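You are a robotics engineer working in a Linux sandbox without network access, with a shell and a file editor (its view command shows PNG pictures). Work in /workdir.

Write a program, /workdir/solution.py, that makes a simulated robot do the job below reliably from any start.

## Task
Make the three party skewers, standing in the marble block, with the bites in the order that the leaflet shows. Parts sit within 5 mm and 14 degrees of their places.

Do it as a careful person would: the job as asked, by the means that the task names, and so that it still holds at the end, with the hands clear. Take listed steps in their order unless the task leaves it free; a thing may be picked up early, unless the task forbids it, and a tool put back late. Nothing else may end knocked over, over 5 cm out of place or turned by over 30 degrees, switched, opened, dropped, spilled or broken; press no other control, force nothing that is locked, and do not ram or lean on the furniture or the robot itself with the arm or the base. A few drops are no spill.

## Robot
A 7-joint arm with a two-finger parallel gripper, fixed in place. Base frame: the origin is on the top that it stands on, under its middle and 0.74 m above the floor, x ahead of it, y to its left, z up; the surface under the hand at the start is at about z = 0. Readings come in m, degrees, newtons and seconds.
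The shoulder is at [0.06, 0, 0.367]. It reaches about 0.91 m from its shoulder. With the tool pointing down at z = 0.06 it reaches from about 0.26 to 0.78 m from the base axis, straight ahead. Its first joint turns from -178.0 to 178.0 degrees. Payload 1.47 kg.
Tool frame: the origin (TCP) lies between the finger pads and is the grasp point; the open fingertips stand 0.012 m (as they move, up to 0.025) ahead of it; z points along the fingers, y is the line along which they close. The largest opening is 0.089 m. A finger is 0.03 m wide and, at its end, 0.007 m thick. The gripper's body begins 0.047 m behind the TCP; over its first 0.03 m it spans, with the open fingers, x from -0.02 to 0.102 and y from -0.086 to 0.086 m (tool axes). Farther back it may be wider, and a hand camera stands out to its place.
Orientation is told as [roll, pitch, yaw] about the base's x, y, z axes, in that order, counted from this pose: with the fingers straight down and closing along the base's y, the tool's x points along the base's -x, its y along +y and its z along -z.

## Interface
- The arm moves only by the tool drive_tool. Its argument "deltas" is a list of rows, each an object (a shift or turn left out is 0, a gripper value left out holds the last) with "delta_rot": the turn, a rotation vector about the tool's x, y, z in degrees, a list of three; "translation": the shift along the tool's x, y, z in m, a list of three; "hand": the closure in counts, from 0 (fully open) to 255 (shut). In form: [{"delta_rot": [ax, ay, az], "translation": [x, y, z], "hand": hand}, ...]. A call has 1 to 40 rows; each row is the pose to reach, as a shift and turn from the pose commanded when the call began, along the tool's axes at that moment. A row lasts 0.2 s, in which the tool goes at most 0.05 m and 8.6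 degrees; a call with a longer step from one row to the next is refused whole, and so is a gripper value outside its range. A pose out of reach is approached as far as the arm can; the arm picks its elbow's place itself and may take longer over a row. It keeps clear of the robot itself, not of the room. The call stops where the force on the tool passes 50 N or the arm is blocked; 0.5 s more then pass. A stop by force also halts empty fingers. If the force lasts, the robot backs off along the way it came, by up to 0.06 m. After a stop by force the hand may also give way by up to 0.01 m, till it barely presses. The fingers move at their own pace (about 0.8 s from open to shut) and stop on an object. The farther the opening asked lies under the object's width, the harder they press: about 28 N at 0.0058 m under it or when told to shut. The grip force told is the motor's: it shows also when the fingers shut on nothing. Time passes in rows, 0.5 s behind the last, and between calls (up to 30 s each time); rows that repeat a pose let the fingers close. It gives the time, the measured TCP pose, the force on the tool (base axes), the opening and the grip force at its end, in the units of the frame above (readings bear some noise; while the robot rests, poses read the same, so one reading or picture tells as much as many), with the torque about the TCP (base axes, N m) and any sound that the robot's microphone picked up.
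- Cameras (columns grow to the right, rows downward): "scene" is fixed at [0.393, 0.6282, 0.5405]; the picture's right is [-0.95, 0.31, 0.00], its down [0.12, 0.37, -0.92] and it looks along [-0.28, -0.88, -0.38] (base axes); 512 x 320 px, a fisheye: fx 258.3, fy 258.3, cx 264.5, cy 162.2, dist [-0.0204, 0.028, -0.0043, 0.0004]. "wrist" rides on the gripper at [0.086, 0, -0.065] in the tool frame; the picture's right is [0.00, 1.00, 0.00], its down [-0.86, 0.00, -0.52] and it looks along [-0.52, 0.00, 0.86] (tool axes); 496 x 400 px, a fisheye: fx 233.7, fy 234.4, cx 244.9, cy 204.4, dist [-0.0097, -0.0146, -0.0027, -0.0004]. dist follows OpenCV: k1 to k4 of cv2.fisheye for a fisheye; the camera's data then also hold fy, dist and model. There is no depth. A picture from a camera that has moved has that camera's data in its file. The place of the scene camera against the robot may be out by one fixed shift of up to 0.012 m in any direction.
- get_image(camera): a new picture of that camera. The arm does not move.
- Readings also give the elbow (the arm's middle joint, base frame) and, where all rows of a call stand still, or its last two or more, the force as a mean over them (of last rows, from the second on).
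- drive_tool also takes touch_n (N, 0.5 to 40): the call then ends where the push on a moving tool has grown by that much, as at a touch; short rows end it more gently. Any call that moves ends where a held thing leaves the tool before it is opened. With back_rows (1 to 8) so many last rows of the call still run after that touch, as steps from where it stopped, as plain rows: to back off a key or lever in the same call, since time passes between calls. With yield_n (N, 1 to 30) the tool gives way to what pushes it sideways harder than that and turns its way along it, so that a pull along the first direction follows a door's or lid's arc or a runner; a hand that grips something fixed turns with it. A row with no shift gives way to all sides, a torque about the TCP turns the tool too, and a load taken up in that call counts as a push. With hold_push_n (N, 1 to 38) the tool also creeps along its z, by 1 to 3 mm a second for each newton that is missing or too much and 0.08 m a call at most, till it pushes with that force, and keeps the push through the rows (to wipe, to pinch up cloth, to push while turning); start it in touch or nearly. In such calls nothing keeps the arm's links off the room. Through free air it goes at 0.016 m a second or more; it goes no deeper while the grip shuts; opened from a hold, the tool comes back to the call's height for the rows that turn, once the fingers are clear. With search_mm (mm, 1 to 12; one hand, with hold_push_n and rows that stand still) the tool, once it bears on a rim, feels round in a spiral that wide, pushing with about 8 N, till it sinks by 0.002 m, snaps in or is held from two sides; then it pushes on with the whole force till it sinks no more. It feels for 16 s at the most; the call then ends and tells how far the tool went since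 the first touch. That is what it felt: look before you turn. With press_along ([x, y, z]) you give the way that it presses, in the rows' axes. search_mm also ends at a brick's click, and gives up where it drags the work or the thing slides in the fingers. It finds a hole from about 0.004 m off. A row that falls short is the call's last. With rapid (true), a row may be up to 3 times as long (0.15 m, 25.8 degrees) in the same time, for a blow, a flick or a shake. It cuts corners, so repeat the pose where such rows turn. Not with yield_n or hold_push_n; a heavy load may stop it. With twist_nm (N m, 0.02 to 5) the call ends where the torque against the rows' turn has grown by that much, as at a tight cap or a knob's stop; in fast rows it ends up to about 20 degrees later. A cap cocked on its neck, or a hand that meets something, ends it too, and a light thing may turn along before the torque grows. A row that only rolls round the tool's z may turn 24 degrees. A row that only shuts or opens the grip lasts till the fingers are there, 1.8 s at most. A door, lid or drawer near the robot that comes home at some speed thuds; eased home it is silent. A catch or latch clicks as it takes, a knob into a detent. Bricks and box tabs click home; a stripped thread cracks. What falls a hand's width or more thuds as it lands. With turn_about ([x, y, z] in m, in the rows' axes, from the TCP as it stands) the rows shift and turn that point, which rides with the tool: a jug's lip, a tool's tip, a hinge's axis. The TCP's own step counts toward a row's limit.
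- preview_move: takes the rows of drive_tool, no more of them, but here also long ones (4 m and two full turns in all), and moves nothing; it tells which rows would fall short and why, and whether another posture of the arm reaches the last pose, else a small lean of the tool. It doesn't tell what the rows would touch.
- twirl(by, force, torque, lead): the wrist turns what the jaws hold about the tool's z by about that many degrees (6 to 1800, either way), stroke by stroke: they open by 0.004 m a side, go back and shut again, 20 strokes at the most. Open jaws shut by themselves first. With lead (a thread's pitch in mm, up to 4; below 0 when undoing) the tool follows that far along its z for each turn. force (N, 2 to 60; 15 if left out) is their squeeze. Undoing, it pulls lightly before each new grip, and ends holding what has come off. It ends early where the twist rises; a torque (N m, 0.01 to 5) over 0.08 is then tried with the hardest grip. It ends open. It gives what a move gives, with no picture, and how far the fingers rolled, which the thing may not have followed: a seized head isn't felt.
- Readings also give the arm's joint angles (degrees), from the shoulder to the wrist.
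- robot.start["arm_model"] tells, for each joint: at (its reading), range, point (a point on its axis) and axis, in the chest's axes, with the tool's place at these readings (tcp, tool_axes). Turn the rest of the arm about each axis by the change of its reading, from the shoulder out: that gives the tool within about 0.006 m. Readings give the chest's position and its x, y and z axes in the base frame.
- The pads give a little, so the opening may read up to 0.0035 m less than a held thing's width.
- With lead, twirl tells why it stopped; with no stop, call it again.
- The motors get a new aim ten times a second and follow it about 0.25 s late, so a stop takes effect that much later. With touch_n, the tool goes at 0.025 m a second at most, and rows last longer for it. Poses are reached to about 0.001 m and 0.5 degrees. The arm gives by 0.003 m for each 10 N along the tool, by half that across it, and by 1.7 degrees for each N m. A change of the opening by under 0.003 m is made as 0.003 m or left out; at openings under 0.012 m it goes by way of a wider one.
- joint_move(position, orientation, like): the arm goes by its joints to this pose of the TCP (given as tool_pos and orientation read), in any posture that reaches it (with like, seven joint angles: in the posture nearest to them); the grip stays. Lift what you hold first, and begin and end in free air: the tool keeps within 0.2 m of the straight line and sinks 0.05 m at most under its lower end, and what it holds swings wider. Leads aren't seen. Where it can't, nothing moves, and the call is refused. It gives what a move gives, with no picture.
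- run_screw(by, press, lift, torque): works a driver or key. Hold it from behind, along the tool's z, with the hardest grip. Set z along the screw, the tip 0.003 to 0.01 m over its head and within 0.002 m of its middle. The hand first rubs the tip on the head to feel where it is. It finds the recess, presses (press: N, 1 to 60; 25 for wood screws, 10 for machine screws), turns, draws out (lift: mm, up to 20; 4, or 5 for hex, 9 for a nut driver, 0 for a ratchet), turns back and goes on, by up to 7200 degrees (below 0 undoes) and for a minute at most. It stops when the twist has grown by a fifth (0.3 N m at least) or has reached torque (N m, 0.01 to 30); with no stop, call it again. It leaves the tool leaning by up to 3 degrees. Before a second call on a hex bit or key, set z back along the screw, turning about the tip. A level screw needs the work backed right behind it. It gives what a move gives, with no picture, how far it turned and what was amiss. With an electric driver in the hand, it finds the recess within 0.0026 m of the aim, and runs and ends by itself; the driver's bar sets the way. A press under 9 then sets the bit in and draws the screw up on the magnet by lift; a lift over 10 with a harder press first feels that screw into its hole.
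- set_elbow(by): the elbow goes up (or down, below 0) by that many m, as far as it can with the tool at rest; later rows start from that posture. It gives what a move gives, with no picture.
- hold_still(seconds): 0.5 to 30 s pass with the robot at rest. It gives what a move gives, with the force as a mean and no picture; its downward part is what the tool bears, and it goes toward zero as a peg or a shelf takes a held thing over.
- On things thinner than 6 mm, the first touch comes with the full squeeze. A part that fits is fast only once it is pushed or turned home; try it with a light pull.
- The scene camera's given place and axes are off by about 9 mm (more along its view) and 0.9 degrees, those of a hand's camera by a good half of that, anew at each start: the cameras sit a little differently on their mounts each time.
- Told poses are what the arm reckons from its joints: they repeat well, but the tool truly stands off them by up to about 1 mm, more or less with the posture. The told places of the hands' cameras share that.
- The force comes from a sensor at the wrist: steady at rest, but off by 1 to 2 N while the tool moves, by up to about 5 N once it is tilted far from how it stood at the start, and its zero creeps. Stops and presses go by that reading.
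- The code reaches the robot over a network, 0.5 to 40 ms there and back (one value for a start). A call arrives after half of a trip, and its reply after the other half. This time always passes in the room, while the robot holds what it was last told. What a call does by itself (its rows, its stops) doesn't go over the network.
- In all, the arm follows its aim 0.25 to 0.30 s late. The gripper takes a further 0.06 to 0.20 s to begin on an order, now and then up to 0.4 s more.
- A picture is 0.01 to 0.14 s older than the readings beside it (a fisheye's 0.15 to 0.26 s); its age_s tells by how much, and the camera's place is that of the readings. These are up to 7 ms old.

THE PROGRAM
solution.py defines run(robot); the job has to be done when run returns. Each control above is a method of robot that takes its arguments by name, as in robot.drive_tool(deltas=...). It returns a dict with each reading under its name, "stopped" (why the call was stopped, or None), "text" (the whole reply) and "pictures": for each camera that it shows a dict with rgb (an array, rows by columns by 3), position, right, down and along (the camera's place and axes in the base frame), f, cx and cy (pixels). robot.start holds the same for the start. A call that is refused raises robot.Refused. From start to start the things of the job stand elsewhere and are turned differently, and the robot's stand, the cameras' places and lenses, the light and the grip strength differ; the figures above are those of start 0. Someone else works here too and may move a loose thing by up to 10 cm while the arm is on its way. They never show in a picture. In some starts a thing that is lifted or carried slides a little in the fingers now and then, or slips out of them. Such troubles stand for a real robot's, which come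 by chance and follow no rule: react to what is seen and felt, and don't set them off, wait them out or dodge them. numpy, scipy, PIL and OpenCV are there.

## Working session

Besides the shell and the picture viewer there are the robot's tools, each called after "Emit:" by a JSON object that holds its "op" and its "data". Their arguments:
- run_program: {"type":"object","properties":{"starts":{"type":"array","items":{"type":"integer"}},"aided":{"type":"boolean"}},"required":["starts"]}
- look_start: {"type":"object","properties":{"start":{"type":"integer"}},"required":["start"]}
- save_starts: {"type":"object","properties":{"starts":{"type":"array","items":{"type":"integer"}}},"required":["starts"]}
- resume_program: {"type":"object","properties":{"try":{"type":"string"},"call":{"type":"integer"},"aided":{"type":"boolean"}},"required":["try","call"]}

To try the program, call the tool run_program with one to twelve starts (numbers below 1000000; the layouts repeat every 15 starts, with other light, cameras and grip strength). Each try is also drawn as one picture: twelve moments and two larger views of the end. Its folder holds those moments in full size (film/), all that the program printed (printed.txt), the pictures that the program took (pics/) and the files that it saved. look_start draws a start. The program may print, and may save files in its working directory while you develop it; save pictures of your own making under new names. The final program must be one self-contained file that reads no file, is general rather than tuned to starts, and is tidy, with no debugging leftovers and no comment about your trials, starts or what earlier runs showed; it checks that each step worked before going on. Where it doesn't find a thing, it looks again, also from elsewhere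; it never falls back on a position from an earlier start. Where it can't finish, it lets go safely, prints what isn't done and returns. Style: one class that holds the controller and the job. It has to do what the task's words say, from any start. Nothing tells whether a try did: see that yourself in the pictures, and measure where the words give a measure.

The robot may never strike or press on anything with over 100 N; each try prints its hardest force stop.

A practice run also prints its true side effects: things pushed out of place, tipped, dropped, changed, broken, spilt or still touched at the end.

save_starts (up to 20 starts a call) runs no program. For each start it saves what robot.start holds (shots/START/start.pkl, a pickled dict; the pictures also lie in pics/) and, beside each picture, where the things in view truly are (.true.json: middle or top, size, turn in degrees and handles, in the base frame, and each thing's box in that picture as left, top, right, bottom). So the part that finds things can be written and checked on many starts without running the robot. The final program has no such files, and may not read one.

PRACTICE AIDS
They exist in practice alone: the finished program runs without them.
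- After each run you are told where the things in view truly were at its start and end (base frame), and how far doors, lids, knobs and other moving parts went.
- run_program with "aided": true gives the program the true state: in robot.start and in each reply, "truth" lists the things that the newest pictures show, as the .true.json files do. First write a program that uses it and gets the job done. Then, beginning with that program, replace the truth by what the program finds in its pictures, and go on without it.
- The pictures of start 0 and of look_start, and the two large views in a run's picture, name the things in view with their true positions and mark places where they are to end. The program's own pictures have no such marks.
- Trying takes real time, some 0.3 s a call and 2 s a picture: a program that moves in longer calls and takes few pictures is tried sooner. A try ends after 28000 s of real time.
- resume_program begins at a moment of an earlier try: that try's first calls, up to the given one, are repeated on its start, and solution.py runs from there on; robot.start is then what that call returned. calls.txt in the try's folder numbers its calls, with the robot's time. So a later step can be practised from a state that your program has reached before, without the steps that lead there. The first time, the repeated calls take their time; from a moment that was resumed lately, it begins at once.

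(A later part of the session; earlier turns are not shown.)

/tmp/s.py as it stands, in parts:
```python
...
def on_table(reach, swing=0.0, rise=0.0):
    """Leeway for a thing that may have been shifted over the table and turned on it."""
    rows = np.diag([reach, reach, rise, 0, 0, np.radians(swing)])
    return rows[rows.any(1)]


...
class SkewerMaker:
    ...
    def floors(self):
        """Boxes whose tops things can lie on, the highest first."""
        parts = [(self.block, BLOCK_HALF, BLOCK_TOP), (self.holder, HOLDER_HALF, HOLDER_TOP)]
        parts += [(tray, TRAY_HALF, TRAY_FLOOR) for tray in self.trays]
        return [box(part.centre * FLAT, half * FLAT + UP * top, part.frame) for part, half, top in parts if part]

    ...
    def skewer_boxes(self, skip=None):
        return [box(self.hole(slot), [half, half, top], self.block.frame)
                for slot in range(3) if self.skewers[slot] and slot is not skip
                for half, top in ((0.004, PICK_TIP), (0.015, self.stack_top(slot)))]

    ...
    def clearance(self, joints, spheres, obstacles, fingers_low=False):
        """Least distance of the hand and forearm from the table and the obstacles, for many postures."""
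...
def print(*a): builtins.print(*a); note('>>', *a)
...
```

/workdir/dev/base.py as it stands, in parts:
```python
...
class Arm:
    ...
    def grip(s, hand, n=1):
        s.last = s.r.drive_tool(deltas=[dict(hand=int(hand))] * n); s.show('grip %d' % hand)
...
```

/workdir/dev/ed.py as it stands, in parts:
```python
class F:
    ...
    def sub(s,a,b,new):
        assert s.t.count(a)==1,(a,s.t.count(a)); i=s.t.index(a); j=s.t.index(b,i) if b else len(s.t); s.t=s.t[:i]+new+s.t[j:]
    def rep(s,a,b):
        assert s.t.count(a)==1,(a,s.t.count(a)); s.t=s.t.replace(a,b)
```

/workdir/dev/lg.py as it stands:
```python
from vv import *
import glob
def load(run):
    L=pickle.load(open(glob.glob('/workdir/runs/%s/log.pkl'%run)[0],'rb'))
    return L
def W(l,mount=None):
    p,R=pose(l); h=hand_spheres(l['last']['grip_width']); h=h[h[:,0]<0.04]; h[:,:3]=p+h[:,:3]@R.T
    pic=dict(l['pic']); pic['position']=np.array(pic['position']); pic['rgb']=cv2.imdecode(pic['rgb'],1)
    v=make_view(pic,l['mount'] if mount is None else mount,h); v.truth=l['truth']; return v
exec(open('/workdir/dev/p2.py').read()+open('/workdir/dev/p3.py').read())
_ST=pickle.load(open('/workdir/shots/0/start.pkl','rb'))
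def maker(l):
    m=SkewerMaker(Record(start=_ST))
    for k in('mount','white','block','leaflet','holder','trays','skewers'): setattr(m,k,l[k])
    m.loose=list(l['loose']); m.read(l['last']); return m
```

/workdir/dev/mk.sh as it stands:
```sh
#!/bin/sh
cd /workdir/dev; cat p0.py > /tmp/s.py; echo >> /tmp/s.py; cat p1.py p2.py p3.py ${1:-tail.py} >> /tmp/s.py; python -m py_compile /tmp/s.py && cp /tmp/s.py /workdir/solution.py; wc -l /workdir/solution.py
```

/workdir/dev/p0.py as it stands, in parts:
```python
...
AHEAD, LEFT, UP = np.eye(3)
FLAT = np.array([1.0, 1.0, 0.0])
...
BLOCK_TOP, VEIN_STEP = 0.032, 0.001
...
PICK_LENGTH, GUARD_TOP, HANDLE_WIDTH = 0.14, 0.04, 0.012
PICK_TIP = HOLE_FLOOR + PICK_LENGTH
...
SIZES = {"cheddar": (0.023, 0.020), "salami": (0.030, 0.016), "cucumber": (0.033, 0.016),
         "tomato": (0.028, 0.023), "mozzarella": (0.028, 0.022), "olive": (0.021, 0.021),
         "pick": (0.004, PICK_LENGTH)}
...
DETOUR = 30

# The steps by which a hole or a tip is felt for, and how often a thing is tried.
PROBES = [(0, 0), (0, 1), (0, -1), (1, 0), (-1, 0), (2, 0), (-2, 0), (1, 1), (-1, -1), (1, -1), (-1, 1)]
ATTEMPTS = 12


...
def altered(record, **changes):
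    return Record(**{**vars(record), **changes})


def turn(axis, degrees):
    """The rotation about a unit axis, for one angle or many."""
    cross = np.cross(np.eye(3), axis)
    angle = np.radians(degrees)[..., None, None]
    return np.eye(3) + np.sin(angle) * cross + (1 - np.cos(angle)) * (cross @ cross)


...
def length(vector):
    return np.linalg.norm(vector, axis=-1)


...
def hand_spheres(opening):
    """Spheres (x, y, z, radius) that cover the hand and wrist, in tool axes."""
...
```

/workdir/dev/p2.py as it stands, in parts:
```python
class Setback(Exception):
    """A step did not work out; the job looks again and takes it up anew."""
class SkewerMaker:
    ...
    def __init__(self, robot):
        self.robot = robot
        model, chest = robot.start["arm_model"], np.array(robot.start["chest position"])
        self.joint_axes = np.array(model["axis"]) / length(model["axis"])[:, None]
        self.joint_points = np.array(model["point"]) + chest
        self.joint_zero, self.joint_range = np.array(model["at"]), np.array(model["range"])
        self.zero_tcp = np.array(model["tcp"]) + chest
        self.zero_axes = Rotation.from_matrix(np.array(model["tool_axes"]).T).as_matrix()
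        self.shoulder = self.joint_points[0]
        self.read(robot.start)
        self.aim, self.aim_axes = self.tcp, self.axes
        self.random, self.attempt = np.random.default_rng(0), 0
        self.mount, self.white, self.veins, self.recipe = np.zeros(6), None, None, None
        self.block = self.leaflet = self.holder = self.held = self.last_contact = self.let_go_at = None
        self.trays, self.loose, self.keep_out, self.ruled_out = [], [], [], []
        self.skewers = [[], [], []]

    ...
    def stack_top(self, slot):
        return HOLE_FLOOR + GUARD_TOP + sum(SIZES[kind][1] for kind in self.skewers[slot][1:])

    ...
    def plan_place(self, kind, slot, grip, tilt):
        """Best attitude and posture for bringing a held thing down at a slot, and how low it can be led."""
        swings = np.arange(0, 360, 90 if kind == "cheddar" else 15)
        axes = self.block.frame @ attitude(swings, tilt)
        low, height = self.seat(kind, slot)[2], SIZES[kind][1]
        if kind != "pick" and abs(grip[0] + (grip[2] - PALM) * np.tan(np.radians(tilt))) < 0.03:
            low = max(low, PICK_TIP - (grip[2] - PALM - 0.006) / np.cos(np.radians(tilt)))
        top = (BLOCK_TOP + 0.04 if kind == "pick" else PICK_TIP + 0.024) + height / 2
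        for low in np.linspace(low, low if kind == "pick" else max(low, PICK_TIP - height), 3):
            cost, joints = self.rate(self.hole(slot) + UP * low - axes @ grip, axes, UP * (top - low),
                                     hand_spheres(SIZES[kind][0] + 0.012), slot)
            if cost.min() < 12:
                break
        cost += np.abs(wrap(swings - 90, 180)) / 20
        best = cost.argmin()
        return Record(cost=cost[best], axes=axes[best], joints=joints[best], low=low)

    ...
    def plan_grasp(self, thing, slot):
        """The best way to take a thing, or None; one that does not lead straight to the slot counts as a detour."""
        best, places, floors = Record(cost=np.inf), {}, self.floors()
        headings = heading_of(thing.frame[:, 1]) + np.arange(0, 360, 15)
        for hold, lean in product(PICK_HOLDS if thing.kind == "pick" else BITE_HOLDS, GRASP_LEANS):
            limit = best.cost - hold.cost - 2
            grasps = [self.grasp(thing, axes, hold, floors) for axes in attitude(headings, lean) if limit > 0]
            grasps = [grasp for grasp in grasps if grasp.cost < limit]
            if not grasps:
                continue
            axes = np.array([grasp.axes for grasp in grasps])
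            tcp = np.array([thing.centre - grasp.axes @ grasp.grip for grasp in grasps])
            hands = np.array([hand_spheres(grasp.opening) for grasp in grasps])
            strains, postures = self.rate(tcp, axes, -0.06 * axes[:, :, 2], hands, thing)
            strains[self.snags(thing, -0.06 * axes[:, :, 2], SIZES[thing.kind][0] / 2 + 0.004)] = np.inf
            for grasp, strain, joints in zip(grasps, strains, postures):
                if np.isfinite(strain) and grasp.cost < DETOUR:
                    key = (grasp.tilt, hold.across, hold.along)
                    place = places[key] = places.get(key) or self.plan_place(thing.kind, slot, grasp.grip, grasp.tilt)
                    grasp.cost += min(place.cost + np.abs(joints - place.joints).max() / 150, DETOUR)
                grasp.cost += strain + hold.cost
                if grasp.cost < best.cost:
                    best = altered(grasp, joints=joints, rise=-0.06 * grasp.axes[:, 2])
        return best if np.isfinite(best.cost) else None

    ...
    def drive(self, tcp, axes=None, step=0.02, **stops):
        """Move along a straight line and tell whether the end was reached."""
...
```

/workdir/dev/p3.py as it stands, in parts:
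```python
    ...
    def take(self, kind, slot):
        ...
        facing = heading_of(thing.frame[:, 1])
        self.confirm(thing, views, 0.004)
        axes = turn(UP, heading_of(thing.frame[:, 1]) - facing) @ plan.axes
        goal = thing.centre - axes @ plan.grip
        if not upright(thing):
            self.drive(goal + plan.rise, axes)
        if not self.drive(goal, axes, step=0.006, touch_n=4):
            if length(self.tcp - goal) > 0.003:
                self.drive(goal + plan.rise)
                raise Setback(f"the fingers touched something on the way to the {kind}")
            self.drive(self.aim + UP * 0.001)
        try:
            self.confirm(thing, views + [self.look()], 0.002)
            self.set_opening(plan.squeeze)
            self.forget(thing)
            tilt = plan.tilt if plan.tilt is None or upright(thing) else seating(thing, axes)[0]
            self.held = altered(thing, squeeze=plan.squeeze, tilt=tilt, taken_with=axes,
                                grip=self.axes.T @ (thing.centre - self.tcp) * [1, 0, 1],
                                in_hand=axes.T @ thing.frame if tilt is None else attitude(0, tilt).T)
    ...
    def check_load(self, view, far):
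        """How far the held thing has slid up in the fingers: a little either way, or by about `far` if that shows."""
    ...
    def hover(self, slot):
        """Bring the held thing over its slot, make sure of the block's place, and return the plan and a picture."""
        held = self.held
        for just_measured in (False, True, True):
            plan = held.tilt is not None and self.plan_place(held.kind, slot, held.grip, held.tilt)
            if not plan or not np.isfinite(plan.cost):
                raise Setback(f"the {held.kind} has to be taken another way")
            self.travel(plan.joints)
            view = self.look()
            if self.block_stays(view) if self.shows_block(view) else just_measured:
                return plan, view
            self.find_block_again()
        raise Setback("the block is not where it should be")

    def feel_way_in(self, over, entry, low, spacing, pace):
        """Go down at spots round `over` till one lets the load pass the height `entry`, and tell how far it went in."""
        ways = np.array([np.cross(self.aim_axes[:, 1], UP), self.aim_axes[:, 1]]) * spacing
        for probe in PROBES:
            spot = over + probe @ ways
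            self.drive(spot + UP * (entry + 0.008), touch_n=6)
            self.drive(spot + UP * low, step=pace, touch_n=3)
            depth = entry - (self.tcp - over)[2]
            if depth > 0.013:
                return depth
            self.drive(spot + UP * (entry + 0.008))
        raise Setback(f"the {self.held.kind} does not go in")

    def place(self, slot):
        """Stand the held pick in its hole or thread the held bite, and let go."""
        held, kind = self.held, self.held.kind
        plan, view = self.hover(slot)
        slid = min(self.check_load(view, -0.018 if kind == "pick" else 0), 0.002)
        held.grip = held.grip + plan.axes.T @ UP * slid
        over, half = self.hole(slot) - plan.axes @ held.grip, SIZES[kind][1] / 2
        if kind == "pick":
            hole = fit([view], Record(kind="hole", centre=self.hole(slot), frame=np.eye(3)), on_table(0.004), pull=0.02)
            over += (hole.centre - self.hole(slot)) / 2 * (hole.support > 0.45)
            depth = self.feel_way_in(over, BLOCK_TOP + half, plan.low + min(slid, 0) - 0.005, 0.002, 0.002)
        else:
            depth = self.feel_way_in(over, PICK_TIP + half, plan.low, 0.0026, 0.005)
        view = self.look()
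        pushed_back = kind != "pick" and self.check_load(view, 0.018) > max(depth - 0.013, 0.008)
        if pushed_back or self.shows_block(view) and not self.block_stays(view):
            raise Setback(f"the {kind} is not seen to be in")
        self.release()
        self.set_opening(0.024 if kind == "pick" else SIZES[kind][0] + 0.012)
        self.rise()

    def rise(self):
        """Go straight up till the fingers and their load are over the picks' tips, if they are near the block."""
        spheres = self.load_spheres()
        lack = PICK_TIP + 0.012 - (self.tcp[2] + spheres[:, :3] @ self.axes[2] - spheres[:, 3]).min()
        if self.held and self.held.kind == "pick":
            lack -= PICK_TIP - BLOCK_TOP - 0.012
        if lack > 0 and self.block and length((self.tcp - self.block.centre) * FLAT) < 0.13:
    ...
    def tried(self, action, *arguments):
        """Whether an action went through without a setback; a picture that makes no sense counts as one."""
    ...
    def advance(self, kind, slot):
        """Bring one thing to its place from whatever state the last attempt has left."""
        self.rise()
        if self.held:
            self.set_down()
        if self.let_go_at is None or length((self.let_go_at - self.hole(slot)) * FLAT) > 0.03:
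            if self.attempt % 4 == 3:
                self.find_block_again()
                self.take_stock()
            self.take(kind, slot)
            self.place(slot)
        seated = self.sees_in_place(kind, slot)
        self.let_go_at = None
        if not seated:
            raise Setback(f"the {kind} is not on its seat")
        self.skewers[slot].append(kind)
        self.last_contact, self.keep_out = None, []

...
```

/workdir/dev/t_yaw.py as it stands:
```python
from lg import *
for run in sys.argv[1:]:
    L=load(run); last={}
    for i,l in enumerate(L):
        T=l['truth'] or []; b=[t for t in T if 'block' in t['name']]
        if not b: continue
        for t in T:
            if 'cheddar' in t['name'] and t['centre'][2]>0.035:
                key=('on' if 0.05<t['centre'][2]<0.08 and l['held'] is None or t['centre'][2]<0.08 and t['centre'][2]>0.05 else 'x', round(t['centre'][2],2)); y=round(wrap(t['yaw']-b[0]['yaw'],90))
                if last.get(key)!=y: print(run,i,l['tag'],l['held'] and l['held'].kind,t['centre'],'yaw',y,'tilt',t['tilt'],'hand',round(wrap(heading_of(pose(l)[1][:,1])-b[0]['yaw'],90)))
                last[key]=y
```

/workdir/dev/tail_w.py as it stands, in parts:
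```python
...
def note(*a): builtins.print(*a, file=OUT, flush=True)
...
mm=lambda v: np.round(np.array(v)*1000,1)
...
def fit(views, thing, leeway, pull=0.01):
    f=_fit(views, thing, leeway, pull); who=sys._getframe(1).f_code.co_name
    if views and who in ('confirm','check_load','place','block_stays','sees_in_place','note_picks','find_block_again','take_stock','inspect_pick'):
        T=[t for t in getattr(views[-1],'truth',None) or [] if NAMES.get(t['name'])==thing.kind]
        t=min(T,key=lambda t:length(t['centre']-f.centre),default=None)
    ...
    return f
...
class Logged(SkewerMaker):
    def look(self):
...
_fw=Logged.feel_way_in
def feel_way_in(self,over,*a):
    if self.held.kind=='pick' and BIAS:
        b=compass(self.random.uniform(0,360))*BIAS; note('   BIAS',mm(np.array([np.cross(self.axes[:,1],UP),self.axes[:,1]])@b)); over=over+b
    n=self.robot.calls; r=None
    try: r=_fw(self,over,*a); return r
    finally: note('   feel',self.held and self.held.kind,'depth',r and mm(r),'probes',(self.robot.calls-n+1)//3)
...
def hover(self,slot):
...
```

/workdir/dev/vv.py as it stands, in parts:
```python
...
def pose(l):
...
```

```bash
cd /workdir/dev; cat ed.py; cat > e5.py <<'E'
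from ed import *
with F('p0.py') as f:
    f.rep('''# The steps by which a hole or a tip is felt for, and how often a thing is tried.
''','''# The steps by which a hole or a tip is felt for, the depth that shows it found, and how often a thing is tried.
''')
    f.rep("ATTEMPTS = 12\n","WELL_IN = 0.013\nATTEMPTS = 20\n")
with F('p2.py') as f:
    f.rep("self.trays, self.loose, self.keep_out, self.ruled_out = [], [], [], []",
          "self.trays, self.loose, self.keep_out, self.ruled_out, self.missed = [], [], [], [], []")
    f.rep('''        if kind != "pick" and abs(grip[0]''','''        if self.skewers[slot][-1:] == ["cheddar"]:
            fingers = hand_spheres(0)
            low = max(low, self.stack_top(slot) - ((fingers[:, :3] - grip) @ axes[0, 2] - fingers[:, 3]).min())
        if kind != "pick" and abs(grip[0]''')
    f.rep('''        """Best attitude and posture for bringing a held thing down at a slot, and how low it can be led."""
''','''        """Best attitude and posture for bringing a held thing down at a slot, and how low it can be led.

        The palm stays over the pick's tip, and the fingers over a cube, which they would turn.
        """
''')
    f.rep('''            for grasp, strain, joints in zip(grasps, strains, postures):
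''','''            for place, pose in self.missed:
                strains += DETOUR * (length(tcp - place) < 0.03) * ((axes * pose).sum((1, 2)) > 2.7)
            for grasp, strain, joints in zip(grasps, strains, postures):
''')
    f.rep('''        """The best way to take a thing, or None; one that does not lead straight to the slot counts as a detour."""
''','''        """The best way to take a thing, or None; a detour costs extra, and so does a way like one that has missed."""
''')
with F('p3.py') as f:
    f.rep('''                self.drive(goal + plan.rise)
                raise Setback(f"the fingers touched something on the way to the {kind}")
''','''                self.missed.append((goal, axes))
                self.drive(goal + plan.rise)
                raise Setback(f"the fingers do not get to the {kind}")
''')
    f.sub('''    def feel_way_in(self''','''        view = self.look()
        pushed_back''','''    def feel_way_in(self, over, entry, low, spacing, pace):
        """Go down at spots round `over` till the load goes well in, and tell how far it passed the height `entry`."""
        ways, depths = np.array([np.cross(self.aim_axes[:, 1], UP), self.aim_axes[:, 1]]) * spacing, []
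        for probe in PROBES:
            spot = over + probe @ ways
            self.drive(spot + UP * (entry + 0.008), touch_n=6)
            self.drive(spot + UP * low, step=pace, touch_n=3)
            depths.append(entry - (self.tcp - over)[2])
            if depths[-1] > WELL_IN:
                return depths[-1]
            self.drive(spot + UP * (entry + 0.008))
        return np.median(depths)

    def foot_swing(self, slid):
        """How far the foot of the held pick has swung aside, given how far the pick has slid up in the fingers."""
        held, pivot, view = self.held, self.axes[:, 1], self.look()
        pick = altered(held, centre=self.tcp + self.axes @ held.grip + UP * slid, frame=self.axes @ held.in_hand)
        arm = pick.centre - self.tcp - 0.015 * self.axes[:, 2]
        found = fit([view], pick, [0.1 * np.r_[np.cross(pivot, arm), pivot], np.r_[0.001 * pivot, 0, 0, 0]])
        return found.centre - pick.centre - (found.frame - pick.frame)[:, 2] * PICK_LENGTH / 2

    def place(self, slot):
        """Stand the held pick in its hole or thread the held bite, and let go."""
        held, kind = self.held, self.held.kind
        plan, view = self.hover(slot)
        slid = min(self.check_load(view, -0.018 if kind == "pick" else 0), 0.002)
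        held.grip = held.grip + plan.axes.T @ UP * slid
        over, half = self.hole(slot) - plan.axes @ held.grip, SIZES[kind][1] / 2
        if kind == "pick":
            hole = fit([view], Record(kind="hole", centre=self.hole(slot), frame=np.eye(3)), on_table(0.004), pull=0.02)
            over += (hole.centre - self.hole(slot)) / 2 * (hole.support > 0.45)
            stroke = BLOCK_TOP + half, plan.low + min(slid, 0) - 0.005, 0.002, 0.002
            depth = self.feel_way_in(over, *stroke)
            if depth <= WELL_IN:
                depth = self.feel_way_in(over - self.foot_swing(depth) * FLAT, *stroke)
        else:
            depth = self.feel_way_in(over, PICK_TIP + half, plan.low, 0.0026, 0.005)
        if depth <= WELL_IN:
            raise Setback(f"the {kind} does not go in")
''')
    f.rep("max(depth - 0.013, 0.008)","max(depth - WELL_IN, 0.008)")
    f.rep("self.last_contact, self.keep_out = None, []","self.last_contact, self.keep_out, self.missed = None, [], []")
E
python e5.py; grep -n -A28 "def place" p3.py; ./mk.sh tail_w.py; awk 'length>120' p?.py
```

```text
class F:
    def __init__(s,n): s.n=n; s.t=open(n).read()
    def __enter__(s): return s
    def __exit__(s,e,*a):
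        if e is None: open(s.n,'w').write(s.t)
    def sub(s,a,b,new):
        assert s.t.count(a)==1,(a,s.t.count(a)); i=s.t.index(a); j=s.t.index(b,i) if b else len(s.t); s.t=s.t[:i]+new+s.t[j:]
    def rep(s,a,b):
        assert s.t.count(a)==1,(a,s.t.count(a)); s.t=s.t.replace(a,b)
488:    def place(self, slot):
489-        """Stand the held pick in its hole or thread the held bite, and let go."""
490-        held, kind = self.held, self.held.kind
491-        plan, view = self.hover(slot)
492-        slid = min(self.check_load(view, -0.018 if kind == "pick" else 0), 0.002)
493-        held.grip = held.grip + plan.axes.T @ UP * slid
494-        over, half = self.hole(slot) - plan.axes @ held.grip, SIZES[kind][1] / 2
495-        if kind == "pick":
496-            hole = fit([view], Record(kind="hole", centre=self.hole(slot), frame=np.eye(3)), on_table(0.004), pull=0.02)
497-            over += (hole.centre - self.hole(slot)) / 2 * (hole.support > 0.45)
498-            stroke = BLOCK_TOP + half, plan.low + min(slid, 0) - 0.005, 0.002, 0.002
499-            depth = self.feel_way_in(over, *stroke)
500-            if depth <= WELL_IN:
501-                depth = self.feel_way_in(over - self.foot_swing(depth) * FLAT, *stroke)
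502-        else:
503-            depth = self.feel_way_in(over, PICK_TIP + half, plan.low, 0.0026, 0.005)
504-        if depth <= WELL_IN:
505-            raise Setback(f"the {kind} does not go in")
506-        view = self.look()
507-        pushed_back = kind != "pick" and self.check_load(view, 0.018) > max(depth - WELL_IN, 0.008)
508-        if pushed_back or self.shows_block(view) and not self.block_stays(view):
509-            raise Setback(f"the {kind} is not seen to be in")
510-        self.release()
511-        self.set_opening(0.024 if kind == "pick" else SIZES[kind][0] + 0.012)
512-        self.rise()
513-
514-    def rise(self):
515-        """Go straight up till the fingers and their load are over the picks' tips, if they are near the block."""
516-        spheres = self.load_spheres()
1792 /workdir/solution.py
```

```bash
cd /workdir/dev; for t in tail_dev.py tail_w.py tail_z.py; do cat >> $t <<'E'

_fs=Logged.foot_swing
def foot_swing(self,slid):
    r=_fs(self,slid); note('  SWING slid',mm(slid),mm(np.array([np.cross(self.axes[:,1],UP),self.axes[:,1]])@r)); return r
Logged.foot_swing=foot_swing
E
done; ./mk.sh tail_w.py
```

```text
1797 /workdir/solution.py
```

Emit:
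{"op": "run_program", "data": {"starts": [35,36,37,40], "aided": true}}

```text
start 35: the program ran to its end; ended at 3662 s after 2206 calls; force stops 0; side effects: none; picture: runs/050_start35/film.png
truly, at the start (base frame, m): marble block middle [0.471, -0.07, 0.016], turned -44.0 degrees; party pick middle [0.317, 0.216, 0.074], turned -41.0 degrees; cucumber chunk middle [0.249, 0.049, 0.012], turned -41.0 degrees; mozzarella pearl middle [0.636, -0.289, 0.015], turned -42.0 degrees; pierced tomato middle [0.685, -0.333, 0.016], turned -42.0 degrees; queen olive middle [0.587, -0.245, 0.015], turned -42.0 degrees; party pick middle [0.362, 0.177, 0.074], turned -41.0 degrees; salami chunk middle [0.298, 0.006, 0.012], turned -41.0 degrees; cheddar cube middle [0.2, 0.093, 0.014], turned -41.0 degrees; cucumber chunk middle [0.355, 0.069, 0.012], turned -41.0 degrees; pierced tomato middle [0.648, -0.178, 0.016], turned -42.0 degrees; party pick middle [0.407, 0.137, 0.074], turned -41.0 degrees; cheddar cube middle [0.305, 0.113, 0.014], turned -41.0 degrees; salami chunk middle [0.256, 0.157, 0.012], turned -41.0 degrees; mozzarella pearl middle [0.746, -0.266, 0.015], turned -42.0 degrees; queen olive middle [0.697, -0.222, 0.015], turned -42.0 degrees
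truly, at the end (base frame, m): marble block middle [0.471, -0.07, 0.016], turned -44.0 degrees; party pick middle [0.521, -0.118, 0.078], turned -131.0 degrees; cucumber chunk middle [0.471, -0.069, 0.092], turned -10.0 degrees; mozzarella pearl middle [0.421, -0.021, 0.075], turned -135.0 degrees; pierced tomato middle [0.471, -0.07, 0.112], turned -113.0 degrees; queen olive middle [0.42, -0.02, 0.12], turned -155.0 degrees; party pick middle [0.471, -0.07, 0.078], turned -117.0 degrees; salami chunk middle [0.472, -0.07, 0.056], turned -24.0 degrees; cheddar cube middle [0.47, -0.07, 0.074], turned 47.0 degrees; cucumber chunk middle [0.421, -0.021, 0.056], turned -70.0 degrees; pierced tomato middle [0.42, -0.022, 0.098], turned -98.0 degrees; cheddar cube middle [0.521, -0.118, 0.058], turned 49.0 degrees; salami chunk middle [0.522, -0.117, 0.076], turned -138.0 degrees; mozzarella pearl middle [0.521, -0.118, 0.095], turned -149.0 degrees; queen olive middle [0.446, -0.059, 0.042], turned -108.0 degrees; party skewers leaflet middle [0.677, 0.113, 0.133], turned -46.0 degrees
Setback: the salami is not in the fingers
Setback: the salami is not on its seat
Setback: the salami lay too close to the skewers
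Setback: the salami is not in the fingers
Setback: the salami is not on its seat
Setback: the olive is not in the fingers
Setback: the olive is not on its seat
Setback: the tomato is not in the fingers
Setback: the tomato is not on its seat
Setback: the olive cannot be reached
Setback: no olive is in sight
Setback: no olive is in sight
Setback: no olive is in sight
Setback: no olive is in sight
Setback: no olive is in sight
Setback: no olive is in sight
Setback: the olive cannot be reached
Setback: no olive is in sight
Setback: no olive is in sight
Setback: no olive is in sight
Setback: the olive is not where it was
Setback: no olive is in sight
Setback: the olive cannot be reached
Setback: no olive is in sight
Setback: the olive cannot be reached
Setback: no olive is in sight
Setback: no olive is in sight
Setback: no olive is in sight
Setback: the olive is not where it was
Skewer 1: cucumber, mozzarella, tomato, olive
Skewer 2: salami, cheddar, cucumber, tomato
Skewer 3: not done, it lacks olive

start 36: the program ran to its end; ended at 1224 s after 878 calls; force stops 0; side effects: none; picture: runs/050_start36/film.png
truly, at the start (base frame, m): marble block middle [0.456, 0.28, 0.016], turned -7.0 degrees; party pick middle [0.141, 0.394, 0.074], turned 2.0 degrees; cucumber chunk middle [0.206, 0.225, 0.012], turned 2.0 degrees; mozzarella pearl middle [0.701, 0.241, 0.015], turned -3.0 degrees; pierced tomato middle [0.767, 0.237, 0.016], turned -3.0 degrees; queen olive middle [0.635, 0.244, 0.015], turned -3.0 degrees; party pick middle [0.201, 0.395, 0.074], turned 2.0 degrees; salami chunk middle [0.272, 0.227, 0.012], turned 2.0 degrees; cheddar cube middle [0.14, 0.224, 0.014], turned 2.0 degrees; cucumber chunk middle [0.27, 0.312, 0.012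], turned 2.0 degrees; pierced tomato middle [0.64, 0.334, 0.016], turned -3.0 degrees; party pick middle [0.261, 0.397, 0.074], turned 2.0 degrees; cheddar cube middle [0.204, 0.31, 0.014], turned 2.0 degrees; salami chunk middle [0.138, 0.309, 0.012], turned 2.0 degrees; mozzarella pearl middle [0.772, 0.327, 0.015], turned -3.0 degrees; queen olive middle [0.706, 0.33, 0.015], turned -3.0 degrees
truly, at the end (base frame, m): marble block middle [0.456, 0.282, 0.016], turned -5.0 degrees; party pick middle [0.526, 0.276, 0.078], turned -62.0 degrees; cucumber chunk middle [0.456, 0.282, 0.092], turned 26.0 degrees; mozzarella pearl middle [0.386, 0.288, 0.075], turned -56.0 degrees; pierced tomato middle [0.456, 0.282, 0.112], turned -98.0 degrees; queen olive middle [0.386, 0.288, 0.12], turned -38.0 degrees; party pick middle [0.456, 0.282, 0.078], turned -53.0 degrees; salami chunk middle [0.456, 0.283, 0.056], turned 91.0 degrees; cheddar cube middle [0.456, 0.281, 0.074], turned 173.0 degrees; cucumber chunk middle [0.386, 0.288, 0.056], turned -173.0 degrees; pierced tomato middle [0.387, 0.288, 0.098], turned -68.0 degrees; cheddar cube middle [0.526, 0.276, 0.058], turned 87.0 degrees; salami chunk middle [0.525, 0.275, 0.076], turned -161.0 degrees; mozzarella pearl middle [0.526, 0.276, 0.095], turned -113.0 degrees; queen olive middle [0.526, 0.275, 0.117], turned -168.0 degrees; bite tray middle [0.703, 0.286, 0.006], turned -3.0 degrees
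Setback: the cucumber is not in the fingers
Setback: the cucumber is not on its seat
Setback: the salami is not in the fingers
Setback: the salami is not in the fingers
Setback: the salami is not on its seat
Setback: the cheddar is not in the fingers
Setback: the cheddar is not on its seat
Setback: the cheddar is not in the fingers
Setback: the salami is not in the fingers
Setback: the salami is not on its seat
Setback: the olive is not on its seat
Skewer 1: cucumber, mozzarella, tomato, olive
Skewer 2: salami, cheddar, cucumber, tomato
Skewer 3: cheddar, salami, mozzarella, olive

start 37: the program ran to its end; ended at 4011 s after 2272 calls; force stops 0; side effects: bite mozzarella0 on the floor; picture: runs/050_start37/film.png
truly, at the start (base frame, m): marble block middle [0.422, -0.053, 0.016], turned -43.0 degrees; party pick middle [0.295, 0.265, 0.074], turned -43.0 degrees; cucumber chunk middle [0.222, 0.1, 0.012], turned -43.0 degrees; mozzarella pearl middle [0.609, -0.247, 0.015], turned -45.0 degrees; pierced tomato middle [0.655, -0.293, 0.016], turned -45.0 degrees; queen olive middle [0.562, -0.2, 0.015], turned -45.0 degrees; party pick middle [0.338, 0.224, 0.074], turned -43.0 degrees; salami chunk middle [0.27, 0.055, 0.012], turned -43.0 degrees; cheddar cube middle [0.174, 0.146, 0.014], turned -43.0 degrees; cucumber chunk middle [0.328, 0.117, 0.012], turned -43.0 degrees; pierced tomato middle [0.626, -0.136, 0.016], turned -45.0 degrees; party pick middle [0.382, 0.183, 0.074], turned -43.0 degrees; cheddar cube middle [0.28, 0.162, 0.014], turned -43.0 degrees; salami chunk middle [0.232, 0.207, 0.012], turned -43.0 degrees; mozzarella pearl middle [0.719, -0.23, 0.015], turned -45.0 degrees; queen olive middle [0.672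, -0.183, 0.015], turned -45.0 degrees
truly, at the end (base frame, m): marble block middle [0.424, -0.028, 0.016], turned -48.0 degrees; party pick middle [0.471, -0.08, 0.078], turned -105.0 degrees; cucumber chunk middle [0.425, -0.027, 0.092], turned -8.0 degrees; mozzarella pearl middle [0.378, 0.024, 0.075], turned -163.0 degrees; pierced tomato middle [0.424, -0.028, 0.112], turned -137.0 degrees; queen olive middle [0.377, 0.024, 0.12], turned -138.0 degrees; party pick middle [0.424, -0.028, 0.078], turned -106.0 degrees; salami chunk middle [0.425, -0.028, 0.056], turned -128.0 degrees; cheddar cube middle [0.425, -0.028, 0.074], turned 168.0 degrees; cucumber chunk middle [0.378, 0.024, 0.056], turned 35.0 degrees; pierced tomato middle [0.378, 0.025, 0.098], turned 159.0 degrees; cheddar cube middle [0.471, -0.08, 0.058], turned 55.0 degrees; salami chunk middle [0.472, -0.08, 0.076], turned -139.0 degrees; queen olive middle [0.672, -0.183, 0.015], turned -45.0 degrees; bite tray middle [0.641, -0.215, 0.006], turned -45.0 degrees; pick tray middle [0.27, 0.151, 0.009], turned -43.0 degrees
Setback: the salami is not in the fingers
Setback: the salami is not on its seat
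Setback: the tomato is not in the fingers
Setback: the tomato is not on its seat
Setback: the tomato has to be taken another way
Setback: the cucumber is not in the fingers
Setback: the cucumber is not on its seat
Setback: the mozzarella is not in the fingers
Setback: the mozzarella is not on its seat
Setback: no mozzarella is in sight
Setback: no mozzarella is in sight
Setback: no mozzarella is in sight
Setback: no mozzarella is in sight
Setback: no mozzarella is in sight
Setback: no mozzarella is in sight
Setback: no mozzarella is in sight
Setback: no mozzarella is in sight
Setback: no mozzarella is in sight
Setback: no mozzarella is in sight
Setback: no mozzarella is in sight
Setback: no mozzarella is in sight
Setback: no mozzarella is in sight
Setback: no mozzarella is in sight
Setback: no mozzarella is in sight
Setback: no mozzarella is in sight
Setback: no mozzarella is in sight
Setback: no mozzarella is in sight
Skewer 1: cucumber, mozzarella, tomato, olive
Skewer 2: salami, cheddar, cucumber, tomato
Skewer 3: not done, it lacks mozzarella, olive

start 40: the program ran to its end; ended at 3418 s after 2011 calls; force stops 0; side effects: none; picture: runs/050_start40/film.png
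truly, at the start (base frame, m): marble block middle [0.437, -0.067, 0.016], turned -51.0 degrees; party pick middle [0.301, 0.238, 0.074], turned -48.0 degrees; cucumber chunk middle [0.214, 0.08, 0.012], turned -48.0 degrees; mozzarella pearl middle [0.61, -0.267, 0.015], turned -46.0 degrees; pierced tomato middle [0.656, -0.315, 0.016], turned -46.0 degrees; queen olive middle [0.565, -0.219, 0.015], turned -46.0 degrees; party pick middle [0.341, 0.193, 0.074], turned -48.0 degrees; salami chunk middle [0.258, 0.031, 0.012], turned -48.0 degrees; cheddar cube middle [0.17, 0.129, 0.014], turned -48.0 degrees; cucumber chunk middle [0.322, 0.088, 0.012], turned -48.0 degrees; pierced tomato middle [0.63, -0.157, 0.016], turned -46.0 degrees; party pick middle [0.381, 0.149, 0.074], turned -48.0 degrees; cheddar cube middle [0.278, 0.137, 0.014], turned -48.0 degrees; salami chunk middle [0.234, 0.186, 0.012], turned -48.0 degrees; mozzarella pearl middle [0.721, -0.253, 0.015], turned -46.0 degrees; queen olive middle [0.675, -0.205, 0.015], turned -46.0 degrees
truly, at the end (base frame, m): marble block middle [0.437, -0.067, 0.016], turned -51.0 degrees; party pick middle [0.48, -0.121, 0.078], turned -68.0 degrees; cucumber chunk middle [0.437, -0.067, 0.092], turned -39.0 degrees; mozzarella pearl middle [0.392, -0.012, 0.075], turned -144.0 degrees; pierced tomato middle [0.438, -0.067, 0.112], turned -142.0 degrees; queen olive middle [0.393, -0.012, 0.12], turned -69.0 degrees; party pick middle [0.437, -0.067, 0.078], turned -105.0 degrees; salami chunk middle [0.437, -0.067, 0.056], turned 30.0 degrees; cheddar cube middle [0.437, -0.067, 0.074], turned -51.0 degrees; cucumber chunk middle [0.392, -0.012, 0.056], turned 21.0 degrees; pierced tomato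 middle [0.392, -0.012, 0.098], turned -166.0 degrees; party pick middle [0.392, -0.012, 0.078], turned -102.0 degrees; cheddar cube middle [0.48, -0.121, 0.058], turned -50.0 degrees; salami chunk middle [0.48, -0.121, 0.076], turned -129.0 degrees; mozzarella pearl middle [0.48, -0.12, 0.095], turned 80.0 degrees; queen olive middle [0.768, -0.72, 0.01], turned -171.0 degrees
Setback: the cheddar is not in the fingers
Setback: the cheddar is not on its seat
Setback: the tomato is not in the fingers
Setback: the tomato is not on its seat
Setback: the mozzarella is not in the fingers
Setback: the mozzarella is not on its seat
Setback: the mozzarella is not on its seat
Setback: the olive is not in the fingers
Setback: the olive is not on its seat
Setback: no olive is in sight
Setback: no olive is in sight
Setback: no olive is in sight
Setback: no olive is in sight
Setback: no olive is in sight
Setback: no olive is in sight
Setback: no olive is in sight
Setback: no olive is in sight
Setback: no olive is in sight
Setback: no olive is in sight
Setback: no olive is in sight
Setback: no olive is in sight
Setback: no olive is in sight
Setback: the olive cannot be reached
Setback: no olive is in sight
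Setback: no olive is in sight
Setback: no olive is in sight
Setback: the olive cannot be reached
Skewer 1: cucumber, mozzarella, tomato, olive
Skewer 2: salami, cheddar, cucumber, tomato
Skewer 3: not done, it lacks olive
```

```bash
cd /workdir/dev; cat > t_blk.py <<'E'
from lg import *
for run in sys.argv[1:]:
    L=load(run); last=None
    for i,l in enumerate(L):
        b=[t for t in l['truth'] or [] if 'block' in t['name']]
        if b and (b[0]['centre'],b[0]['yaw'])!=last: last=(b[0]['centre'],b[0]['yaw']); print(run,i,l['tag'],l['held'] and l['held'].kind,last)
E
python t_blk.py 050_start37 050_start36; python t_yaw.py 050_start37 050_start36; grep -h SWING ../runs/050_*/out.txt
```

```text
050_start37 0 find_kit None ([0.422, -0.053, 0.016], -43.0)
050_start37 172 sightings None ([0.424, -0.028, 0.016], -48.0)
050_start36 0 find_kit None ([0.456, 0.28, 0.016], -7.0)
050_start36 203 hover olive ([0.456, 0.282, 0.016], -5.0)
050_start37 45 hover cheddar [0.473, -0.101, 0.182] yaw 0 tilt 0 hand 0
050_start37 46 place cheddar [0.473, -0.101, 0.058] yaw 0 tilt 0 hand 0
050_start37 58 place cheddar [0.421, -0.054, 0.074] yaw 0 tilt 0 hand 0
050_start37 64 sees_in_place None [0.421, -0.053, 0.074] yaw 2 tilt 0 hand -30
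050_start37 64 sees_in_place None [0.473, -0.101, 0.058] yaw 27 tilt 0 hand -30
050_start37 126 sees_in_place None [0.472, -0.101, 0.058] yaw 28 tilt 0 hand -30
050_start37 172 sightings None [0.425, -0.028, 0.074] yaw 36 tilt 0 hand -12
050_start37 172 sightings None [0.471, -0.08, 0.058] yaw 13 tilt 0 hand -12
050_start36 86 hover cheddar [0.526, 0.272, 0.182] yaw 1 tilt 0 hand 1
050_start36 87 place cheddar [0.526, 0.272, 0.06] yaw 1 tilt 0 hand 1
050_start36 88 sees_in_place None [0.526, 0.272, 0.058] yaw 3 tilt 0 hand 1
050_start36 134 place cheddar [0.456, 0.28, 0.083] yaw 1 tilt 180 hand 1
050_start36 135 sees_in_place None [0.456, 0.28, 0.074] yaw -1 tilt 180 hand 1
050_start36 159 sees_in_place None [0.525, 0.273, 0.058] yaw 2 tilt 0 hand -29
050_start36 203 hover olive [0.456, 0.281, 0.074] yaw -2 tilt 180 hand -1
050_start36 203 hover olive [0.526, 0.276, 0.058] yaw 1 tilt 0 hand -1
050_start36 204 place olive [0.525, 0.275, 0.058] yaw 2 tilt 2 hand -1
```

```bash
cd /workdir/dev; grep -n "look 1\(6[4-9]\|7[0-4]\) " ../runs/050_start37/out.txt | cut -c1-120; a=$(grep -n "look 163 " ../runs/050_start37/out.txt | cut -d: -f1); sed -n "$a,+32p" ../runs/050_start37/out.txt | cut -c1-240; echo -----; a=$(grep -n "look 199 " ../runs/050_start36/out.txt | cut -d: -f1); sed -n "$a,+40p" ../runs/050_start36/out.txt | cut -c1-240
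```

```text
440:  look 164 sightings call 692 t 1022.8 J [  29.  -18.    0.  155.   28.   47. -110.]
441:  look 165 sightings call 695 t 1030.8 J [-33.  47.   0.  78.   4.  25.  -6.]
442:  look 166 sightings call 698 t 1035.2 J [-30.  64.   3.  47.  17.  44. -38.]
443:  look 167 sightings call 703 t 1043.5 J [  34.   11.    3.  123.   28.   46. -102.]
447:  look 168 inspect_bite call 708 t 1051.5 J [   8.   17.    8.  139.   69.   16. -111.]
449:  look 169 sightings call 712 t 1059.3 J [-18.  59.   9.  67.  22.  11. -36.]
450:  look 170 sightings call 715 t 1062.2 J [-46.  52.   1.  69.  13.  32. -26.]
452:  look 171 inspect_bite call 718 t 1066.1 J [-69.  38.   9. 108.  30.  15. -61.]
454:  look 172 sightings call 721 t 1072.4 J [  74.  -24.    1.  157.   16.   62. -145.]
458:  look 173 sightings call 724 t 1078.7 J [  73.   -5.    1.  140.   16.   61. -146.]
459:  look 174 sightings call 727 t 1084.3 J [ 70.  10.  -0. 131.  19.  22. -37.]
  look 163 sightings call 689 t 1016.5 J [  -2.  -37.   -2.  167.   12.   77. -158.]
    doubt tomato [0.3254 0.2129 0.0295] like 0.24 sup 0.43 lean 0 err [-45.6 216.9 -68.5] 0
    doubt olive [-0.0784  0.3185  0.0105] like 0.21 sup 0.30 lean 90 err [-640.4  518.5   -4.5] 0
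  look 164 sightings call 692 t 1022.8 J [  29.  -18.    0.  155.   28.   47. -110.]
  look 165 sightings call 695 t 1030.8 J [-33.  47.   0.  78.   4.  25.  -6.]
  look 166 sightings call 698 t 1035.2 J [-30.  64.   3.  47.  17.  44. -38.]
  look 167 sightings call 703 t 1043.5 J [  34.   11.    3.  123.   28.   46. -102.]
    doubt mozzarella [0.5101 0.1492 0.014 ] like 0.29 sup 0.47 lean 90 err [139.1 153.2 -61. ] 0
    doubt cheddar [0.1738 0.2174 0.0155] like 0.23 sup 0.49 lean 90 err [-247.2  270.4  -58.5] 0
    doubt cheddar [0.2389 0.29   0.0155] like 0.21 sup 0.47 lean 90 err [-182.1  343.   -58.5] 0
  look 168 inspect_bite call 708 t 1051.5 J [   8.   17.    8.  139.   69.   16. -111.]
   inspected None mozzarella [0.5101 0.1492 0.014 ] like 0.29 sup 0.47 lean 90 err [139.1 153.2 -61. ] 0
  look 169 sightings call 712 t 1059.3 J [-18.  59.   9.  67.  22.  11. -36.]
  look 170 sightings call 715 t 1062.2 J [-46.  52.   1.  69.  13.  32. -26.]
    doubt mozzarella [ 0.4004 -0.5604  0.014 ] like 0.33 sup 0.50 lean 90 err [  29.4 -556.4  -61. ] 0
  look 171 inspect_bite call 718 t 1066.1 J [-69.  38.   9. 108.  30.  15. -61.]
   inspected None mozzarella [ 0.4004 -0.5604  0.014 ] like 0.33 sup 0.50 lean 90 err [  29.4 -556.4  -61. ] 0
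  look 172 sightings call 721 t 1072.4 J [  74.  -24.    1.  157.   16.   62. -145.]
    doubt olive [0.3341 0.0297 0.0105] like 0.27 sup 0.43 lean 90 err [-227.9  229.7   -4.5] 0
    doubt olive [-0.1117  0.3014  0.0105] like 0.25 sup 0.33 lean 0 err [-673.7  501.4   -4.5] 0
    doubt cheddar [0.2765 0.2643 0.028 ] like 0.20 sup 0.40 lean 0 err [-148.5  292.3  -46. ] 0
  look 173 sightings call 724 t 1078.7 J [  73.   -5.    1.  140.   16.   61. -146.]
  look 174 sightings call 727 t 1084.3 J [ 70.  10.  -0. 131.  19.  22. -37.]
    doubt tomato [0.2916 0.2873 0.0295] like 0.28 sup 0.56 lean 0 err [-86.4 262.3 -68.5] 0
  look 175 sightings call 732 t 1092.1 J [ -6.  -7.  -4. 147. -32.  30.  77.]
    new salami [0.3334 0.0915 0.012 ] like 0.56 sup 0.63 lean 0 err [-91.6 119.5 -44. ] 0
    doubt cucumber [0.4082 0.0068 0.04  ] like 0.30 sup 0.45 lean 0 err [ 30.2 -17.2 -16. ] 0
    doubt olive [0.3712 0.0826 0.0105] like 0.22 sup 0.38 lean 0 err [-190.8  282.6   -4.5] 0
  look 176 sightings call 735 t 1097.6 J [-11. -17.   1. 153. -23.  53. 125.]
    doubt tomato [0.4021 0.1037 0.014 ] like 0.32 sup 0.43 lean 90 err [ 24.1  78.7 -84. ] 0
  look 177 sightings call 738 t 1102.0 J [ 11.   8.  -1. 129. -29.  40.  92.]
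    new tomato [0.2997 0.0402 0.0115] like 0.54 sup 0.55 lean 0 err [-78.3  15.2 -86.5] 0
    doubt salami [ 0.4574 -0.0887  0.04  ] like 0.41 sup 0.56 lean 0 err [-14.6  -8.7 -36. ] 180
-----
  look 199 sightings call 847 t 1175.8 J [ 36.  22.   1. 107. -24.  56. 112.]
    new olive [0.568  0.2383 0.0105] like 0.64 sup 0.72 lean 0 err [ 1.  -0.7 -0.5] 180
    doubt salami [0.6212 0.1473 0.019 ] like 0.20 sup 0.46 lean 90 err [  96.2 -124.7  -57. ] 180
  look 200 inspect_bite call 851 t 1185.6 J [  13.   40.    2.   97.   29.   54. -125.]
   inspected 1 olive [0.5672 0.2379 0.0105] like 0.61 sup 0.68 lean 0 err [ 0.2 -1.1 -0.5] 180 shade 0.85
  plan olive [0.5672 0.2379 0.0105] (38, 'lean 38', array([-7. ,  0. , 20.2]), 17.0)
  look 201 take call 855 t 1193.1 J [   9.   69.    5.   52.   20.   88. -143.]
    fit confirm olive 2 sup 0.63 shift [0.1 0.  0. ] err [ 0.4 -1.1 -0.5] 180
    fit confirm olive 1 sup 0.59 shift [0.2 0.  0. ] err [ 0.6 -1.1 -0.5] 180
  look 202 take call 858 t 1197.3 J [  12.   67.    4.   64.   22.   78. -146.]
    fit confirm olive 3 sup 0.60 shift [0.4 0.4 0. ] err [ 0.8 -0.7 -0.5] 180
    fit confirm olive 1 sup 0.59 shift [0.1 0.1 0. ] err [ 0.9 -0.6 -0.5] 180
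   grip 0.0169 0.0188 5.9
  hole [0.5258 0.272  0.    ] block [0.456  0.2796 0.    ] -6.16 grip [-3.7  0.  23.8]
  look 203 hover call 864 t 1209.3 J [ 44.  46.  -3.  74. -23.  90. 144.]
   !! 866 1213.9 stopped in row 12: the force on the tool changed by  [-0.2, 38.1, 83.9] [-0.04, -0.02, 0.04] [] [0.526, 0.283, 0.137] [-0.3, 0.1, 0.0] 0.0188 5.2
   feel olive depth 40.5 probes 1
  look 204 place call 868 t 1214.9 J [ 44.  51.  -3.  75. -23.  84. 146.]
  look 205 sees_in_place call 874 t 1221.3 J [ 22.  16.  -0. 126.  24.  34.  98.]
    fit sees_in_place olive 1 sup 0.76 shift [-0.6  0.8  0.7] err [-0.9 -2.2  0.2] 180
  look 206 withdraw call 877 t 1223.6 J [ 19.   0.  -3. 125.  12.  55.  86.]
>> Skewer 1: cucumber, mozzarella, tomato, olive
>> Skewer 2: salami, cheddar, cucumber, tomato
>> Skewer 3: cheddar, salami, mozzarella, olive
END 1223.6 cpu 201.651794379
```

```bash
cd /workdir/dev; cat > t_q3.py <<'E'
from lg import *
run,a,b=sys.argv[1],int(sys.argv[2]),int(sys.argv[3])
L=load(run)
for i in range(a,b):
    l=L[i]; bl=[t for t in l['truth'] or [] if 'block' in t['name']]
    m=maker(L[i-1]); m.keep_out=[]; J0=np.array(L[i-1]['last']['joint angles']); J1=np.array(l['last']['joint angles'])
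    path=np.linspace(J0,J1,60); obs=m.skewer_boxes()+m.floors()[:1]
    g=m.clearance(path,hand_spheres(m.opening),obs,True)
    print(i,l['tag'],'call',l['call'],'tcp',np.round(pose(l)[0],3),bl and (bl[0]['centre'],bl[0]['yaw']),'gap direct %.3f at %d'%(g.min(),g.argmin()),'sk',[len(s) for s in l['skewers']])
E
python t_q3.py 050_start37 160 174; sed -n 690,724p ../runs/050_start37/calls.txt | tr '\n' ';'; echo; python t_q3.py 050_start36 194 205;  sed -n 845,866p ../runs/050_start36/calls.txt | tr '\n' ';'
```

```text
160 sightings call 679 tcp [ 0.75 -0.18  0.22] ([0.422, -0.053, 0.016], -43.0) gap direct 0.213 at 22 sk [4, 4, 3]
161 sightings call 682 tcp [ 0.78 -0.05  0.22] ([0.422, -0.053, 0.016], -43.0) gap direct 0.240 at 4 sk [4, 4, 3]
162 sightings call 686 tcp [ 0.27 -0.03  0.2 ] ([0.422, -0.053, 0.016], -43.0) gap direct 0.048 at 52 sk [4, 4, 3]
163 sightings call 689 tcp [0.2  0.04 0.22] ([0.422, -0.053, 0.016], -43.0) gap direct 0.082 at 27 sk [4, 4, 3]
164 sightings call 692 tcp [0.31 0.21 0.22] ([0.422, -0.053, 0.016], -43.0) gap direct 0.136 at 12 sk [4, 4, 3]
165 sightings call 695 tcp [ 0.7  -0.42  0.22] ([0.422, -0.053, 0.016], -43.0) gap direct 0.176 at 14 sk [4, 4, 3]
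166 sightings call 698 tcp [ 0.79 -0.35  0.22] ([0.422, -0.053, 0.016], -43.0) gap direct 0.243 at 28 sk [4, 4, 3]
167 sightings call 703 tcp [0.41 0.35 0.22] ([0.422, -0.053, 0.016], -43.0) gap direct 0.244 at 0 sk [4, 4, 3]
168 inspect_bite call 708 tcp [0.49 0.12 0.12] ([0.422, -0.053, 0.016], -43.0) gap direct 0.083 at 59 sk [4, 4, 3]
169 sightings call 712 tcp [ 0.86 -0.18  0.2 ] ([0.422, -0.053, 0.016], -43.0) gap direct 0.083 at 0 sk [4, 4, 3]
170 sightings call 715 tcp [ 0.62 -0.55  0.22] ([0.422, -0.053, 0.016], -43.0) gap direct 0.186 at 0 sk [4, 4, 3]
171 inspect_bite call 718 tcp [ 0.38 -0.55  0.12] ([0.422, -0.053, 0.016], -43.0) gap direct 0.144 at 59 sk [4, 4, 3]
172 sightings call 721 tcp [0.08 0.25 0.22] ([0.424, -0.028, 0.016], -48.0) gap direct 0.055 at 19 sk [4, 4, 3]
173 sightings call 724 tcp [0.11 0.34 0.22] ([0.424, -0.028, 0.016], -48.0) gap direct 0.253 at 59 sk [4, 4, 3]
690 1021.8 s joint_move;691 1022.8 s hold_still;692 1022.8 s get_image;693 1029.7 s joint_move;694 1030.8 s hold_still;695 1030.8 s get_image;696 1034.1 s joint_move;697 1035.2 s hold_still;698 1035.2 s get_image;699 1040.1 s joint_move;700 1041.5 s joint_move;701 1042.4 s joint_move;702 1043.5 s hold_still;703 1043.5 s get_image;704 1047.9 s joint_move;705 1049.1 s joint_move;706 1050.5 s joint_move;707 1051.5 s hold_still;708 1051.6 s get_image;709 1055.9 s joint_move;710 1058.3 s joint_move;711 1059.3 s hold_still;712 1059.3 s get_image;713 1061.2 s joint_move;714 1062.2 s hold_still;715 1062.2 s get_image;716 1065.1 s joint_move;717 1066.1 s hold_still;718 1066.1 s get_image;719 1071.4 s joint_move;720 1072.4 s hold_still;721 1072.4 s get_image;722 1077.7 s joint_move;723 1078.7 s hold_still;724 1078.7 s get_image;
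194 place call 826 tcp [0.53 0.28 0.14] ([0.456, 0.28, 0.016], -7.0) gap direct 0.003 at 59 sk [5, 5, 4]
195 sees_in_place call 832 tcp [0.52 0.21 0.18] ([0.456, 0.28, 0.016], -7.0) gap direct -0.010 at 27 sk [5, 5, 5]
196 sees_in_place call 835 tcp [0.55 0.22 0.18] ([0.456, 0.28, 0.016], -7.0) gap direct 0.037 at 27 sk [5, 5, 5]
197 sees_in_place call 838 tcp [0.49 0.22 0.18] ([0.456, 0.28, 0.016], -7.0) gap direct 0.030 at 29 sk [5, 5, 5]
198 sees_in_place call 841 tcp [0.49 0.22 0.18] ([0.456, 0.28, 0.016], -7.0) gap direct 0.035 at 0 sk [5, 5, 5]
199 sightings call 847 tcp [0.53 0.27 0.22] ([0.456, 0.28, 0.016], -7.0) gap direct 0.019 at 18 sk [5, 5, 4]
200 inspect_bite call 851 tcp [0.58 0.21 0.11] ([0.456, 0.28, 0.016], -7.0) gap direct -0.008 at 34 sk [5, 5, 4]
201 take call 855 tcp [0.6  0.22 0.08] ([0.456, 0.28, 0.016], -7.0) gap direct 0.038 at 11 sk [5, 5, 4]
202 take call 858 tcp [0.57 0.23 0.03] ([0.456, 0.28, 0.016], -7.0) gap direct 0.001 at 59 sk [5, 5, 4]
203 hover call 864 tcp [0.53 0.28 0.2 ] ([0.456, 0.282, 0.016], -5.0) gap direct -0.022 at 22 sk [5, 5, 4]
204 place call 868 tcp [0.53 0.28 0.14] ([0.456, 0.282, 0.016], -5.0) gap direct 0.003 at 59 sk [5, 5, 4]
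845 1174.8 s joint_move;846 1175.8 s hold_still;847 1175.8 s get_image;848 1181.5 s joint_move;849 1184.6 s joint_move;850 1185.6 s hold_still;851 1185.6 s get_image;852 1190.4 s drive_tool;853 1192.1 s joint_move;854 1193.1 s hold_still;855 1193.1 s get_image;856 1196.3 s drive_tool;857 1197.3 s hold_still;858 1197.3 s get_image;859 1199.1 s drive_tool;860 1200.9 s drive_tool;861 1204.7 s joint_move;862 1208.3 s joint_move;863 1209.3 s hold_still;864 1209.3 s get_image;865 1210.9 s drive_tool;866 1213.9 s drive_tool;
```

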